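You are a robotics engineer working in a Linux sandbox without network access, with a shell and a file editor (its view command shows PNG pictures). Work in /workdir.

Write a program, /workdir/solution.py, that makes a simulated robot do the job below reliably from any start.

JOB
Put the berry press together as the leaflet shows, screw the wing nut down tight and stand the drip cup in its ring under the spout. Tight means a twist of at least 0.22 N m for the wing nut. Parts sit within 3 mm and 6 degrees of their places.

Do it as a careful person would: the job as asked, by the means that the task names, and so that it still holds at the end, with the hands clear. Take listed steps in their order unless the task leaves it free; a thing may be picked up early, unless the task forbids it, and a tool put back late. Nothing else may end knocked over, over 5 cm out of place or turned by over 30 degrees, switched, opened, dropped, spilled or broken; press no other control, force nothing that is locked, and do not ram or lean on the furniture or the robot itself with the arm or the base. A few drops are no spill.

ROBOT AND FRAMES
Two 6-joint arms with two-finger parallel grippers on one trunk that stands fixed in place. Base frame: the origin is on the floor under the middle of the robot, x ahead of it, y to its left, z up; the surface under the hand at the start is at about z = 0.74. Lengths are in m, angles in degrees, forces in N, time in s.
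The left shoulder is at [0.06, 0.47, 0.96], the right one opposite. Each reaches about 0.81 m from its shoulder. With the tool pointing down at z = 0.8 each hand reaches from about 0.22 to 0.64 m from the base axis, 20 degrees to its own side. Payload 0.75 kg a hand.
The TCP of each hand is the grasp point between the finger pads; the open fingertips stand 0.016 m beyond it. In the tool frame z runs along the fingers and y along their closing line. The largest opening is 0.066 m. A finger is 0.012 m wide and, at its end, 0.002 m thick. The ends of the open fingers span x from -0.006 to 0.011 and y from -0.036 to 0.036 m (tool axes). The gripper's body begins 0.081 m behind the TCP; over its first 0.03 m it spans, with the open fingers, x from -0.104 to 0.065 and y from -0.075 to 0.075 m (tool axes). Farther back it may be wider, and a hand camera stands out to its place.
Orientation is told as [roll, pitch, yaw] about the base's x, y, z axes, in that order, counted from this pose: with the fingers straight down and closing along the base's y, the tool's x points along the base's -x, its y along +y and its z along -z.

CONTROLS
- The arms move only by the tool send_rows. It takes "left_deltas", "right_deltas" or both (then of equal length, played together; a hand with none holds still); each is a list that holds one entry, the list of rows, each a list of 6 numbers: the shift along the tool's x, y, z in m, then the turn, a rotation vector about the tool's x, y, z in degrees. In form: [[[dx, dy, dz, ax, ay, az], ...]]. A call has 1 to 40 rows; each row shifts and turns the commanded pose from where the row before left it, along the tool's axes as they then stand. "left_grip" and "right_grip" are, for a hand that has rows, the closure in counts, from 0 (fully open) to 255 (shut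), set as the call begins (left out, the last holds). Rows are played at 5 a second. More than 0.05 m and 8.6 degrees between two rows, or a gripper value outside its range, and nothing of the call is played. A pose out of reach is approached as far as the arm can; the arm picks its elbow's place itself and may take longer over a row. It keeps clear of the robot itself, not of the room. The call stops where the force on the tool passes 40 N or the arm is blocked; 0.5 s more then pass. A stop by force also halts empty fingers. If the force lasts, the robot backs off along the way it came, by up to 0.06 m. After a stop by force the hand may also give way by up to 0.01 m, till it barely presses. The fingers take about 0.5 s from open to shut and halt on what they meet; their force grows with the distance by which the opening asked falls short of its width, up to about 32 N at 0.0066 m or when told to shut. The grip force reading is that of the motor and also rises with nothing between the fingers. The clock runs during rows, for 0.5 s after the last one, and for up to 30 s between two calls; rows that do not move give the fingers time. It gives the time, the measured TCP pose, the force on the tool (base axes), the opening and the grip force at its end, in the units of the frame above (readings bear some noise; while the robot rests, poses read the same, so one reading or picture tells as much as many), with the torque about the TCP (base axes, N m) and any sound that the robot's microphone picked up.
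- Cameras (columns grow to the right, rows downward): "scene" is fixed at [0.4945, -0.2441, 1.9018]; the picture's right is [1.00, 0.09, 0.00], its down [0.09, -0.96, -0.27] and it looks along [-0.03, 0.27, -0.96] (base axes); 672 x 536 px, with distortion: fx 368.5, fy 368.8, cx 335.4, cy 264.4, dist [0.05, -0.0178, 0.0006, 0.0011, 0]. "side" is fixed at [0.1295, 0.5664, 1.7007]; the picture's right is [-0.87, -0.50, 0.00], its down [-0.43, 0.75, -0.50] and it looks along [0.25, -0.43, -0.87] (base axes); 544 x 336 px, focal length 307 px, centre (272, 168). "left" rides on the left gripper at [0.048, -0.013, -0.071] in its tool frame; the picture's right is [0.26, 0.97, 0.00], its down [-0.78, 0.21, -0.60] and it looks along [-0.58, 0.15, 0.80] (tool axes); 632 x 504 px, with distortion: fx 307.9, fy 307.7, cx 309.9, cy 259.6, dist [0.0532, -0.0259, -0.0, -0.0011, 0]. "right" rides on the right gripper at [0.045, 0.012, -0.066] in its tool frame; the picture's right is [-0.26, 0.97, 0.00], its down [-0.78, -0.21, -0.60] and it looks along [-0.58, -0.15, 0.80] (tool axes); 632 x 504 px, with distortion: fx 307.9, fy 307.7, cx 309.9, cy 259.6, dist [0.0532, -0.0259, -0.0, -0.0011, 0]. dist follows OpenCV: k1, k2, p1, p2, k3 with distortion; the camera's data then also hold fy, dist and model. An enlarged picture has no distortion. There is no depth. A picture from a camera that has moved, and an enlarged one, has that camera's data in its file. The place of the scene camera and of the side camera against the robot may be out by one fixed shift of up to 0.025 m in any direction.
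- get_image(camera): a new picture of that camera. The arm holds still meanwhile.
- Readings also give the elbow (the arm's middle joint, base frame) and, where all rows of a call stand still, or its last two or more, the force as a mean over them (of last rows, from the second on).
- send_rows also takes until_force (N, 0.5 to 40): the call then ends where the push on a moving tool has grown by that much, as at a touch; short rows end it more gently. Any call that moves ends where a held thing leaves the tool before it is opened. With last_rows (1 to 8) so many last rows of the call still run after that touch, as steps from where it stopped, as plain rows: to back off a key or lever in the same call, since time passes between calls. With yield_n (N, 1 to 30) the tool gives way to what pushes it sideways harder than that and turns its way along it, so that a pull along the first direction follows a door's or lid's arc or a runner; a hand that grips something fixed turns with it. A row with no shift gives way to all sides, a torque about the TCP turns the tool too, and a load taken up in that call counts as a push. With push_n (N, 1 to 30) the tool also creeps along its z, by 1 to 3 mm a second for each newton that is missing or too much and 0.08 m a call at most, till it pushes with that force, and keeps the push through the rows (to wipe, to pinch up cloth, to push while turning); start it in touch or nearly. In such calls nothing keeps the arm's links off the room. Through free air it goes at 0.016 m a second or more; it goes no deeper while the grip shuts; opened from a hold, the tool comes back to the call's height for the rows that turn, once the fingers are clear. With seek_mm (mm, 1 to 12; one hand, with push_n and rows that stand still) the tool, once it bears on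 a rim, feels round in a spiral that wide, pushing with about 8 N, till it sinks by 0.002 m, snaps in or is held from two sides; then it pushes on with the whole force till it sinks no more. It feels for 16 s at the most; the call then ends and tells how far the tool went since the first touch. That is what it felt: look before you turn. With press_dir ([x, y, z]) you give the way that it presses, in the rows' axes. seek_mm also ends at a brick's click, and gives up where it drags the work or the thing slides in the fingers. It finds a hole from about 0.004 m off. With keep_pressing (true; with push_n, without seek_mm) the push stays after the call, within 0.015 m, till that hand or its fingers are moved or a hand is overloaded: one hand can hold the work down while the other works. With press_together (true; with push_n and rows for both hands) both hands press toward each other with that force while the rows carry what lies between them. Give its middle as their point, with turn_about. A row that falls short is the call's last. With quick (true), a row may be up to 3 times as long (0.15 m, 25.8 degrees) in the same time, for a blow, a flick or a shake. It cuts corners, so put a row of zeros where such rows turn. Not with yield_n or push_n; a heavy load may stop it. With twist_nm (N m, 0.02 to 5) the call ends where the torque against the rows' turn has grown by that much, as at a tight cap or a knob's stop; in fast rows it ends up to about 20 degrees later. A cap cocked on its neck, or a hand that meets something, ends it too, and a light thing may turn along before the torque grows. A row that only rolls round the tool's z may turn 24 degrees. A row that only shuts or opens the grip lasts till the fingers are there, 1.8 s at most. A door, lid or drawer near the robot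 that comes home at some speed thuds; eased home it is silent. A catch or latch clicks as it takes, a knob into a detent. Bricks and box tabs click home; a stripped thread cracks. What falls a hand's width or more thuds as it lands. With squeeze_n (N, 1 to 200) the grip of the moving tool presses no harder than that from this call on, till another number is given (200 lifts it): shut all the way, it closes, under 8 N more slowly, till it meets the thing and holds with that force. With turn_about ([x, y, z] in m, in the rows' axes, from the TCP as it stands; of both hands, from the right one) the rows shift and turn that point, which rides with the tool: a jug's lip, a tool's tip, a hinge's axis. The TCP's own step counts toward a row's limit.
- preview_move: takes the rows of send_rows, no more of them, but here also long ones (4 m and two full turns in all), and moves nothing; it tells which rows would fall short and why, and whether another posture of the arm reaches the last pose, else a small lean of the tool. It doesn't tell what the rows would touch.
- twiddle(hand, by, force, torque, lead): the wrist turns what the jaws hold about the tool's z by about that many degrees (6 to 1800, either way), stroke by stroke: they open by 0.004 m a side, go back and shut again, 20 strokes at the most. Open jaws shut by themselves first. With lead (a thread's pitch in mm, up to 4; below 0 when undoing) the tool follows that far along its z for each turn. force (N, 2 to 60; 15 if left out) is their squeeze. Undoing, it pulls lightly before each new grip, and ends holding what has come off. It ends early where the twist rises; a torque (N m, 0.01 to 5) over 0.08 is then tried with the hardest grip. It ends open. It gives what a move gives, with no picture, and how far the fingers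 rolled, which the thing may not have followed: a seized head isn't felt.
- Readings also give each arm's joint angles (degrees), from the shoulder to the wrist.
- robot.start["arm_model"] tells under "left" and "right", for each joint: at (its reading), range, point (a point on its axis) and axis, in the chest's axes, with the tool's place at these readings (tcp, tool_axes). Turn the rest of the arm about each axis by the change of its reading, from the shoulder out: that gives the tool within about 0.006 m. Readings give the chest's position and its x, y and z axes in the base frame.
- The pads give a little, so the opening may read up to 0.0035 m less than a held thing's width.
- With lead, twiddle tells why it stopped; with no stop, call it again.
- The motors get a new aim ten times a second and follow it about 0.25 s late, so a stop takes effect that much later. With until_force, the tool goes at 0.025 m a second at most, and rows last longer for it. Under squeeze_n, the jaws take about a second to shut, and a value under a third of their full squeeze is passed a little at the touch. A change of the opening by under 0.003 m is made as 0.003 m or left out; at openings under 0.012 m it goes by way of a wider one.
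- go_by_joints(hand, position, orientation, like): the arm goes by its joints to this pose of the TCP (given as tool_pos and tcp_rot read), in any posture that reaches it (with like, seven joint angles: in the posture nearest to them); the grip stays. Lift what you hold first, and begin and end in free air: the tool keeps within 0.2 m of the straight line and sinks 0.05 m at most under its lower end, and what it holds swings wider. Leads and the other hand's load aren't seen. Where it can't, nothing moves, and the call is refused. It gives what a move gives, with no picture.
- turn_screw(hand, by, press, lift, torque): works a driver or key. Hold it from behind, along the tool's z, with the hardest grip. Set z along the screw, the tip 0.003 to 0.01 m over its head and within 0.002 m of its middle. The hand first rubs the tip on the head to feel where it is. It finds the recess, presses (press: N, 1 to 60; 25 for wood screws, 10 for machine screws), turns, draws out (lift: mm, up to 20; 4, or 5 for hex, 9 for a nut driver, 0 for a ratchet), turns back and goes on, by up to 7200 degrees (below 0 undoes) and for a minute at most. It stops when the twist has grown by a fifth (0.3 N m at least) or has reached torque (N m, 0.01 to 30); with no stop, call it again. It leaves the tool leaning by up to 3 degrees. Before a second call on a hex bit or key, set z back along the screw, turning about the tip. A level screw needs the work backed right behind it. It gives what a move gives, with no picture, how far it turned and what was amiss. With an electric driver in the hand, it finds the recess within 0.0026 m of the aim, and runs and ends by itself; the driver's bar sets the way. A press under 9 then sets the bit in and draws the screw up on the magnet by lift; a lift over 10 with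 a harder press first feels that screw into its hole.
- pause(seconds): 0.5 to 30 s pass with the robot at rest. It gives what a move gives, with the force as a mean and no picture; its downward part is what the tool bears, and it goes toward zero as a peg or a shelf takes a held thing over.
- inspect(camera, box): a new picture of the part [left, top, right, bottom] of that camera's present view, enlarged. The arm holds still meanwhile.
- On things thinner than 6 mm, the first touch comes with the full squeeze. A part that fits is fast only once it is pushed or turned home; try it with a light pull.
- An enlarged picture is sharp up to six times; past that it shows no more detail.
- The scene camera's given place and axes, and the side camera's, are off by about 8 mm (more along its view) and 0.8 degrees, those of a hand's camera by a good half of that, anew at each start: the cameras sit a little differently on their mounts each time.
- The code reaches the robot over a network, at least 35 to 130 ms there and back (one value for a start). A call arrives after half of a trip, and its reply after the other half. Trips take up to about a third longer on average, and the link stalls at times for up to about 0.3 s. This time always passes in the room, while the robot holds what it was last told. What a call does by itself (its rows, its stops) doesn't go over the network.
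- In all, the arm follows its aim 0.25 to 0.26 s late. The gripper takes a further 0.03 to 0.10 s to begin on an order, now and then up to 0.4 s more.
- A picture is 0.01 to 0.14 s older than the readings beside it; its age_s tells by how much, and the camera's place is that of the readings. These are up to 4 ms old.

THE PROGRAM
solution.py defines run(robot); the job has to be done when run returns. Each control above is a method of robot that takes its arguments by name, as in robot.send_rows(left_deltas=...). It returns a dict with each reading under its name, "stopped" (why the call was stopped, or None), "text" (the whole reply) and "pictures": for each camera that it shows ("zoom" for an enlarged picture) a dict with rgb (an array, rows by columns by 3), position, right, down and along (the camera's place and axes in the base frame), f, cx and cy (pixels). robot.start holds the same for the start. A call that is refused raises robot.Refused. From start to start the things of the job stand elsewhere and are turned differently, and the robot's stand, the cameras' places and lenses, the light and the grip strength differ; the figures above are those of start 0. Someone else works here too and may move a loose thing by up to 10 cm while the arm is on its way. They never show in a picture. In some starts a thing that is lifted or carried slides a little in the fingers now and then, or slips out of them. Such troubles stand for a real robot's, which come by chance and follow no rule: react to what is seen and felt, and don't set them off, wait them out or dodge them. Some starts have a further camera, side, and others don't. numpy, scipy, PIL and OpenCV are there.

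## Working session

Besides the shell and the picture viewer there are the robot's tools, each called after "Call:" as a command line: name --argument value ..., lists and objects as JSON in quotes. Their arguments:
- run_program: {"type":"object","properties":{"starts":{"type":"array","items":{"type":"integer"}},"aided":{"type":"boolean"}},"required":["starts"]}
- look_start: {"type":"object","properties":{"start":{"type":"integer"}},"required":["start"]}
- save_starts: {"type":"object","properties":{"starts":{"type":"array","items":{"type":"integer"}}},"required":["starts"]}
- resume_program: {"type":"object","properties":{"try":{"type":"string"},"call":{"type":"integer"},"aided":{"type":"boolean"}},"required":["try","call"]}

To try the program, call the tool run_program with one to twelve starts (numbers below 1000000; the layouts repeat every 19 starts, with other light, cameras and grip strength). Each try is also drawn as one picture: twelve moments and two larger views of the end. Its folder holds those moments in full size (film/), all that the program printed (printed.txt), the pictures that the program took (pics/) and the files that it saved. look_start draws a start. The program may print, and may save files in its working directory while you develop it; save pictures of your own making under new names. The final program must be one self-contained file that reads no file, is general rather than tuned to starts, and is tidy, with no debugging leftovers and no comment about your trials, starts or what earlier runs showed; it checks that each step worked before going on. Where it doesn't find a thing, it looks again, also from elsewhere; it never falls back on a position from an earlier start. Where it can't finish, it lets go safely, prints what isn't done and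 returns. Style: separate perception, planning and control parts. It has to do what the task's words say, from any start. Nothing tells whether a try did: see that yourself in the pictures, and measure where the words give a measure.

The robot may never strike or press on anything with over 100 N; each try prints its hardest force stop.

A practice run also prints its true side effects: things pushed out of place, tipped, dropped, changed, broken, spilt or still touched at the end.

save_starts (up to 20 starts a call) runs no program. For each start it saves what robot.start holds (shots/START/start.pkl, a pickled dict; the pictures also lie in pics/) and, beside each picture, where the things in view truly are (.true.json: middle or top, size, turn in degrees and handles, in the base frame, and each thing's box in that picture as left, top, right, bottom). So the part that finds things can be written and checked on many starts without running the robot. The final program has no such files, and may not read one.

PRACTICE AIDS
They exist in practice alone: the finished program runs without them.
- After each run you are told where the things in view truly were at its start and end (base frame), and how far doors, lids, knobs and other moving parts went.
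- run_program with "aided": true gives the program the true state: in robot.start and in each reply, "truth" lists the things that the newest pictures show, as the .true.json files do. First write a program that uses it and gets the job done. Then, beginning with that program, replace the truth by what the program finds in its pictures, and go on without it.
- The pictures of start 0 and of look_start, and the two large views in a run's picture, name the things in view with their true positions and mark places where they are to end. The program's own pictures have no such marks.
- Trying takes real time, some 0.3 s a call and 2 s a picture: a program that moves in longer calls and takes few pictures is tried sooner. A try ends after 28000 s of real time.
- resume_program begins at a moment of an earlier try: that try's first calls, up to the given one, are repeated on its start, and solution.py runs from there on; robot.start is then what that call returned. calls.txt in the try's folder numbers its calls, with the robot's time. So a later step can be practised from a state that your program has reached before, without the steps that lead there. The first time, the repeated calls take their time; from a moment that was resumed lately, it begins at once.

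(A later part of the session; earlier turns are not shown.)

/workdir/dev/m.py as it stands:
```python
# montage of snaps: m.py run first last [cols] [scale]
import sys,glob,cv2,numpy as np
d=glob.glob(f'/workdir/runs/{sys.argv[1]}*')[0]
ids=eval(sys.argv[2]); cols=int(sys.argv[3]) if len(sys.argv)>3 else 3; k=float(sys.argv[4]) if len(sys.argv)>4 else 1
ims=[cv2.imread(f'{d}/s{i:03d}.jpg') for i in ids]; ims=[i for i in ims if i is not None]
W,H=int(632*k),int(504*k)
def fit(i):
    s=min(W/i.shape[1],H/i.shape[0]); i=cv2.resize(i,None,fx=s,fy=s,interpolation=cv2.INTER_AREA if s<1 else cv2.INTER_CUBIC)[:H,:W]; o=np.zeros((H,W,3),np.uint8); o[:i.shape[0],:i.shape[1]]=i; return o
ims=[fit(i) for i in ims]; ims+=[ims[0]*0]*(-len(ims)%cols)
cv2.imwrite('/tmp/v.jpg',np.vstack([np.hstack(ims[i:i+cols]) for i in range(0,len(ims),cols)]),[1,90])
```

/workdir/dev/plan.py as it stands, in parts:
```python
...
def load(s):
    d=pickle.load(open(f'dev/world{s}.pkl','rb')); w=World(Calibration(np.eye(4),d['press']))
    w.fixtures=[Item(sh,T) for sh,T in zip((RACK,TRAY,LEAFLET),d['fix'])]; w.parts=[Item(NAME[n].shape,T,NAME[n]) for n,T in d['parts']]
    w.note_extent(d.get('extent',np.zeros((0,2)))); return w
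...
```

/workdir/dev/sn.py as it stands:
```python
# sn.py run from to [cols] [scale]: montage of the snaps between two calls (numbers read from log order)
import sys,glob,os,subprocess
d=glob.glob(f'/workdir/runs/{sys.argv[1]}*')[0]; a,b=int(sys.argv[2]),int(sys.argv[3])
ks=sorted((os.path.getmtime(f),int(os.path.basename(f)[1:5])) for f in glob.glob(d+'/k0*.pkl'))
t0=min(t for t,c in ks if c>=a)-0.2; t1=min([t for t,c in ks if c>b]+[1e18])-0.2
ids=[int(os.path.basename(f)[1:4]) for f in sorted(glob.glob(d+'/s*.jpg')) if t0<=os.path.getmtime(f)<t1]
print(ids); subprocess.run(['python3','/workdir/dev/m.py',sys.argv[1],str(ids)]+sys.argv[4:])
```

```bash
cd /workdir && L=$(grep -n "##### thrust" runs/071_start86/log.txt | cut -d: -f1); tail -n +$L runs/071_start86/log.txt | cut -c1-200 | head -70
```

```text
[786 c588] ##### thrust washer
[786 c588] ===== at[47,-31]:r 1.1 w36z10 t50 o58 > thrus:r 1.1 w36z10 t50 o51
[789 c591] see thrust washer 0.85 1.0 [0.5, 0.2, 2.3]mm [0.5, 0.7, 0.0]deg
[789 c591] chain at[47,-31]:r 1.1 w36z10 t50 o58 > thrus:r 1.1 w36z10 t50 o51
[792 c594] see thrust washer 0.83 0.98 [0.1, -0.1, -0.7]mm [-0.4, -0.1, 0.0]deg
[793 c597] at part [-0.3, 0.6, 0.5] [-0.03, 0.13, 0.17] [-1.4, -1.2, 2.8]
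[795 c599] closed [35.0, 36.0] [-0.13, -0.07, 0.05] [-0.7, -0.8, 4.3] 21.2
[797 c601] STOP time_s: 1155.3
left_tool_pos: [0.2385, 0.5982, 1.3001]
left_tcp_rot: [-0.1, -34.3, 34.4]
left_contact_force: [-0.4, 0.0, 1.2]
left_wrist_torque: [-0.02, -0.03, 0.02]
left_width: 0.0309
left_gripper_force: 0.2
left_joint angles: [-37.2, -30.4, 0.0, 74.3, 1.7, 101.9, -2.0]
left_elbow: [-0.02, 0.4088, 1.2488]
right_tool_pos: [0.4844, -0.2931, 0.9001]
right_tcp_rot: [4.1, 38.8, -56.3]
right_contact_fo
[797 c601] TROUBLE thrust washer the right arm stopped: stopped in row 5 (right hand): the held thing left the tool; the commanded pose is now the measured one
[800 c604] anchor [3.0, 2.1, -0.1]mm [-0.5, 0.6, 0.0]deg [0.3, -0.2, -3.2]mm [0.5, 0.3, -0.1]deg
[810 c621] follow 0.77 [0.1, -0.0, 0.0]mm [0.0, -0.0, -0.0]deg
[816 c621] recall 16 []
[816 c621] survey [('thrust', 0.57)] 16
[816 c621] ===== at[46,-36]:r 1.2 w36z10 t50 o58 > thrus:r 1.1 w36z10 t50 o51
[819 c622]   miss right [-3.6, 8.3, -12.0] [-1.5, -1.8, 0.6, 1.5, -0.5, -0.9] [1.7, 0.6, -0.6, -1.3, 0.1, 1.0] [-18.0, 17.0, 111.0, 50.0, 67.0, 41.0]
[821 c624] see thrust washer 0.57 0.81 [1.7, -1.3, -2.1]mm [0.2, -0.1, -0.0]deg
[821 c624] chain at[46,-36]:r 1.1 w36z10 t45 o58 > thrus:r 1.5 w36z10 t45 o51
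[823 c627] see thrust washer 0.65 0.99 [-0.6, -0.5, -0.5]mm [0.4, -0.3, -0.2]deg
[825 c630] at part [-1.4, 0.1, 0.4] [0.15, 0.04, 0.15] [-3.7, 0.1, 4.0]
[826 c632] closed [40.8, 36.0] [-0.08, 0.06, 0.01] [-2.5, -0.5, 3.4] 20.3
[827 c634] TROUBLE thrust washer the fingers did not close on the thrust washer
[839 c654] follow 0.78 [0.1, -0.0, 0.0]mm [0.0, 0.0, -0.0]deg
[846 c654] recall 15 ['thrust washer']
[846 c654] survey [] 15
[857 c671] follow 0.77 [0.1, -0.0, 0.0]mm [-0.0, -0.0, -0.1]deg
[864 c671] recall 15 ['thrust washer']
[865 c671] survey [('thrust', 0.45)] 16
[865 c671] ===== at[46,-36]:r 1.2 w36z10 t50 o58 > thrus:r 1.1 w36z10 t50 o51
[871 c674] see thrust washer 0.59 0.98 [1.7, -0.8, -2.0]mm [0.0, -0.0, -0.0]deg
[871 c674] chain at[46,-36]:r 1.1 w36z10 t45 o58 > thrus:r 1.5 w36z10 t45 o51
[873 c677] see thrust washer 0.67 0.99 [-0.2, -0.5, 0.3]mm [0.3, -0.2, -0.0]deg
[875 c680] at part [-0.6, -0.6, 0.5] [0.08, 0.02, 0.16] [-4.8, -0.2, 3.6]
[878 c682] closed [39.8, 36.0] [-0.11, -0.01, -0.12] [-5.4, -0.2, 3.4] 19.7
[879 c684] TROUBLE thrust washer the fingers did not close on the thrust washer
[892 c704] follow 0.76 [0.1, -0.0, 0.0]mm [0.0, -0.0, -0.0]deg
[900 c704] recall 15 ['thrust washer']
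[900 c704] survey [] 15
[912 c721] follow 0.76 [0.1, -0.0, 0.0]mm [0.0, -0.0, -0.1]deg
[921 c721] recall 15 ['thrust washer']
[923 c721] survey [('thrust', 0.43)] 16
[923 c721] ===== at[46,-36]:r 1.6 w36z10 t45 o58 > thrus:r 1.5 w36z10 t45 o51
[929 c724] see thrust washer 0.58 0.99 [2.2, 1.0, 8.9]mm [0.5, -0.2, -0.1]deg
[930 c724] chain at[47,-36]:r 1.1 w36z10 t45 o58 > thrus:r 1.5 w36z10 t45 o51
[932 c727] see thrust washer 0.67 1.0 [-0.6, -0.4, 0.1]mm [0.3, 0.2, 0.1]deg
[934 c730] at part [-0.6, -0.7, -0.4] [0.05, 0.03, 0.01] [-4.5, 0.2, 3.0]
[935 c732] closed [40.5, 36.0] [0.04, 0.04, 0.0] [-2.8, -0.8, 3.9] 20.9
[937 c734] TROUBLE thrust washer the fingers did not close on the thrust washer
[948 c754] follow 0.77 [0.1, -0.0, 0.0]mm [0.0, 0.0, -0.0]deg
[955 c754] recall 15 ['thrust washer']
[955 c754] survey [] 15
[967 c771] follow 0.77 [0.1, -0.0, 0.0]mm [0.0, 0.0, -0.0]deg
[974 c771] recall 15 ['thrust washer']
[975 c771] survey [] 15
[1007 c805] TROUBLE thrust washer no thrust washer is to be found
[1018 c824] follow 0.76 [0.1, -0.0, 0.0]mm [0.0, 0.0, -0.0]deg
[1025 c824] recall 15 ['thrust washer']
[1025 c824] survey [] 15
[1036 c841] follow 0.77 [0.1, -0.0, 0.0]mm [0.0, -0.0, -0.0]deg
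[1043 c841] recall 15 ['thrust washer']
```

```bash
cd /workdir && L=$(grep -n "##### wing" runs/071_start82/log.txt | cut -d: -f1); tail -n +$L runs/071_start82/log.txt | grep -v "  draw\|  wring" | cut -c1-200 | head -90
```

```text
[655 c542] ##### wing nut
[655 c542] ===== at[62,-9]:r 1.7 w32z15 t-44 o54 > wing :r 2.2 w32z15 t-45 o47
[660 c545] see wing nut 0.8 0.75 [0.0, -0.3, 1.0]mm [0.8, -1.1, 0.6]deg
[660 c545] chain at[62,-9]:r 1.6 w32z15 t-45 o54 > wing :r 2.2 w32z15 t-45 o47
[662 c548] see wing nut 0.81 0.83 [0.1, 0.3, 0.4]mm [-0.1, -0.0, -0.0]deg
[664 c551] at part [-0.3, -0.8, -0.6] [-0.09, 0.0, -0.1] [-8.2, -7.8, 4.1]
[666 c553] closed [31.5, 32.0] [0.02, -0.04, 0.17] [-7.1, -7.7, 3.8] 33.1
[668 c554] STOP time_s: 1029.7
left_tool_pos: [0.2482, 0.5998, 1.3061]
left_tcp_rot: [-4.5, -38.1, 39.6]
left_contact_force: [0.0, -0.5, -0.7]
left_mean force: [0.19, 0.29, -0.27]
left_wrist_torque: [0.0, 0.0, -0.01]
left_width: 0.0262
left_gripper_force: 0.0
left_joint angles: [-37.4, -31.1, 0.0, 75.3, 3.2, 97.7, 2.1]
left_elbow: [-0.0228, 0.407, 1.2479]
right_tool_pos: [0.6126, -0.0773, 0.8385]
right_tcp_rot: [
[668 c554] TROUBLE wing nut the right arm stopped: stopped in row 10 (right hand): the held thing left the tool; the commanded pose is now the measured one
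[672 c557] anchor [3.2, 5.7, -1.3]mm [-0.8, 0.9, 0.0]deg [2.9, -1.4, -1.5]mm [0.4, 0.3, 0.2]deg
[683 c574] follow 0.82 [0.1, -0.1, 0.0]mm [-0.0, 0.0, -0.1]deg
[687 c574] recall 16 []
[687 c574] survey [] 16
[687 c574] ===== at[57,-15]:r 1.4 w32z15 t-50 o54 > wing :r 1.5 w32z15 t-50 o47
[691 c575]   miss right [-8.3, 15.5, -10.9] [-2.1, -2.0, 0.8, 1.5, -0.6, -1.3] [2.0, 0.5, -0.7, -2.0, 0.4, 1.3] [49.0, 46.0, 63.0, -51.0, 75.0, 99.0]
[693 c577] see wing nut 0.56 0.73 [1.2, -1.5, -1.6]mm [0.0, -0.2, 1.1]deg
[693 c577] chain at[57,-16]:r 1.4 w32z15 t-50 o54 > wing :r 1.5 w32z15 t-50 o47
[695 c580] see wing nut 0.67 0.82 [-0.7, 0.8, 1.5]mm [0.2, -0.1, 2.4]deg
[697 c583] at part [1.1, -0.8, 0.2] [-0.13, 0.09, -0.2] [-5.6, -5.3, 3.7]
[699 c585] closed [30.8, 32.0] [-0.13, -0.08, -0.01] [-6.7, -6.9, 3.5] 32.9
[710 c590] held 0.66 0.62 [0.0, 0.0, -0.7]mm [0.3, 1.0, 0.6]deg [0.23, 0.2, 0.06]
[710 c590] press 0.64 0.02 [0.8, -0.3, 0.3]mm [-0.0, -0.1, -0.0]deg [1.47, 1.51, 0.42]
[710 c590] slip [0.1, 0.1, -0.5]mm [-0.1, -1.0, 0.6]deg
[719 c593] held 0.68 0.64 [-0.1, -0.0, 0.2]mm [-1.0, -0.0, -0.5]deg [0.23, 0.21, 0.05]
[719 c593] press 0.48 0.01 [1.6, -1.3, -1.5]mm [-0.2, -0.5, 0.0]deg [1.11, 1.82, 0.42]
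[723 c596] try 0 [-1.4, 1.8, 10.8]mm [0.2, 0.1, 0.2]deg
[724 c597]    lower [5.4, 2.8] 4.0
[726 c598]    lower [1.4, 5.5] 5.3
[728 c599]    lower [-2.6, 3.4] 3.4
[728 c599] in 0 [1.1, 0.4, 0.8]mm [0.2, -0.3, -0.0]deg
[728 c600]    lower [-3.0, 3.3] 2.0
[728 c600] down [0.8, 0.3, 0.3]mm [0.2, -0.3, -0.0]deg
[729 c601] release [0.7, 0.1, 1.7]mm [0.1, -0.0, 0.1]deg [5.0, 1.4, 10.0]
[731 c604] press 0.0 0.0 [0.0, 0.0, 0.0]mm [0.0, 0.0, 0.0]deg [2.94, 2.87, 1.91]
[731 c604] seated 0.28 0.34 0.82 [0.5, 0.5, -0.3]mm [0.6, -0.2, 0.1]deg
[735 c607] press 0.67 0.26 [0.8, -0.4, 0.4]mm [-0.2, -0.2, -0.1]deg [0.25, 0.28, 0.41]
[735 c607] seated 0.25 0.37 0.87 [0.5, -0.5, -0.6]mm [0.1, 0.1, -0.2]deg
[741 c611] press 0.78 0.36 [0.4, 0.7, 0.0]mm [-0.1, -0.2, -0.1]deg [0.19, 0.14, 0.39]
[741 c611] seated 0.3 0.42 0.88 [-0.3, 0.6, -0.2]mm [0.1, -0.1, -0.3]deg
[741 c611] DOUBT wing nut
[755 c631] follow 0.83 [0.1, -0.1, 0.0]mm [-0.0, 0.0, -0.1]deg
[760 c631] recall 15 ['wing nut']
[760 c631] survey [] 15
[768 c639] friction [[9.9, -9.1, 1.5], [-9.4, 8.6, -2.5], [-10.1, 7.7, -4.7], [11.3, -10.1, 2.3], [10.2, -9.7, 2.5]]
[769 c640] press 0.79 0.13 [-0.8, 0.4, 0.9]mm [0.0, 0.0, 0.5]deg [0.18, 0.13, 0.26]
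[769 c640] nut 0.52 0.81 [-0.4, 0.3, 186.7]mm [-0.0, -0.6, 134.5]deg 45.4 [0.17, 0.13, 0.36] None
[1003 c721] TROUBLE screwing down the wing nut does not get snug
[1014 c740] follow 0.82 [0.1, -0.1, 0.0]mm [0.0, 0.0, -0.1]deg
[1016 c740] recall 16 []
[1016 c740] survey [] 16
[1023 c748] friction [[10.8, -10.0, 3.0], [-9.3, 8.8, -3.6], [-9.8, 8.1, -3.8], [11.2, -11.6, 2.0], [10.5, -10.5, 2.4]]
[1023 c749] press 0.76 0.18 [-0.4, 0.3, 0.9]mm [-0.0, -0.0, 0.5]deg [0.16, 0.11, 0.23]
[1024 c749] nut 0.64 0.67 [0.7, -0.2, 186.2]mm [0.2, -0.0, 57.3]deg -31.9 [0.11, 0.11, 0.27] None
[1228 c827] TROUBLE screwing down the wing nut does not get snug
[1240 c846] follow 0.83 [0.1, -0.1, 0.0]mm [0.0, 0.0, -0.1]deg
[1242 c846] recall 16 []
[1242 c846] survey [] 16
[1249 c854] friction [[11.6, -9.3, 2.7], [-9.8, 9.7, -3.7], [-9.8, 9.3, -3.2], [11.6, -10.8, 3.1], [11.0, -10.3, 2.4]]
[1250 c855] press 0.78 0.19 [-0.5, 0.2, 0.9]mm [0.0, -0.1, 0.6]deg [0.16, 0.12, 0.24]
[1250 c855] nut 0.72 0.69 [-0.1, 0.8, 185.9]mm [0.1, -0.1, 85.4]deg -3.8 [0.16, 0.11, 0.28] None
[1502 c936] TROUBLE screwing down the wing nut does not get snug
[1514 c955] follow 0.81 [0.1, -0.1, 0.0]mm [-0.0, 0.0, -0.1]deg
[1516 c955] recall 16 []
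[1516 c955] survey [] 16
[1522 c963] friction [[12.1, -11.0, 2.6], [-9.2, 9.3, -3.5], [-10.0, 10.0, -3.3], [11.6, -10.4, 2.6], [10.9, -11.2, 2.0]]
[1522 c964] press 0.78 0.19 [-0.4, 0.5, 1.1]mm [0.1, -0.0, 0.5]deg [0.16, 0.12, 0.24]
[1523 c964] nut 0.6 0.74 [0.3, -0.3, 186.3]mm [0.4, -0.4, 109.0]deg 19.9 [0.13, 0.11, 0.31] None
[1753 c1045] TROUBLE screwing down the wing nut does not get snug
[1753 c1045] ===== at[43,12]:l 1.7 w32z15 t-0 o54 48
[1755 c1047] press 0.69 0.38 [-0.1, -0.1, 1.1]mm [-0.0, -0.1, 0.6]deg [0.23, 0.14, 0.36]
[1756 c1047] nut 0.67 0.89 [0.0, 0.7, 184.9]mm [-0.0, -0.4, 133.5]deg 44.5 [0.22, 0.2, 0.79] None
[1758 c1050] press 0.71 0.22 [-0.5, -0.2, 0.8]mm [-0.1, 0.1, 0.5]deg [0.21, 0.1, 0.21]
[1759 c1050] nut 0.56 0.86 [-0.2, 0.5, 186.0]mm [0.9, -0.3, 132.6]deg 43.6 [0.2, 0.2, 0.34] None
[1760 c1053] at part [-0.0, -0.1, -0.2] [0.06, 0.15, -0.01] [1.3, 0.0, 3.3]
[1764 c1055] closed [30.8, 32.0] [0.08, 0.3, 0.02] [3.3, -3.0, 8.3] 32.9
[1827 c1079] press 0.75 0.24 [-0.3, 0.5, 1.0]mm [0.1, 0.0, 0.5]deg [0.16, 0.12, 0.22]
[1827 c1079] nut 0.54 0.88 [0.3, 0.4, 186.5]mm [-0.3, -1.1, 93.3]deg 4.0 [0.19, 0.12, 0.33] None
[1828 c1079] ===== at[43,12]:l 1.7 w32z15 t-1 o54 48
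[1829 c1081] press 0.69 0.39 [-0.0, 0.9, 1.5]mm [0.0, -0.0, 0.5]deg [0.23, 0.16, 0.36]
```

```bash
cd /workdir && python3 dev/sn.py 071_start86 590 690 3 1
```

```text
[80, 81, 82, 83, 84, 85, 86, 87, 88, 89, 90]
```

View /tmp/v.jpg

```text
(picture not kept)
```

```bash
cd /workdir && python3 dev/sn.py 071_start82 544 612 3 1 >/dev/null; python3 - <<'E'
import cv2,glob,numpy as np,pickle
d='/workdir/runs/071_start82/'
ims=[]
for f in ('k0548_part','k0577_part','k0580_part','k0590_look','k0640_nut','k1047_nut'):
    k=pickle.load(open(d+f+'.pkl','rb')); im=np.uint8(255*(k['raw'][:,:,::-1]/255)**.55)
    ims.append(cv2.resize(im[0:330,130:530],None,fx=1.55,fy=1.55,interpolation=cv2.INTER_CUBIC))
cv2.imwrite('/tmp/v.jpg',np.vstack([np.hstack(ims[:3]),np.hstack(ims[3:])]))
E
```

```text
(no output)
```

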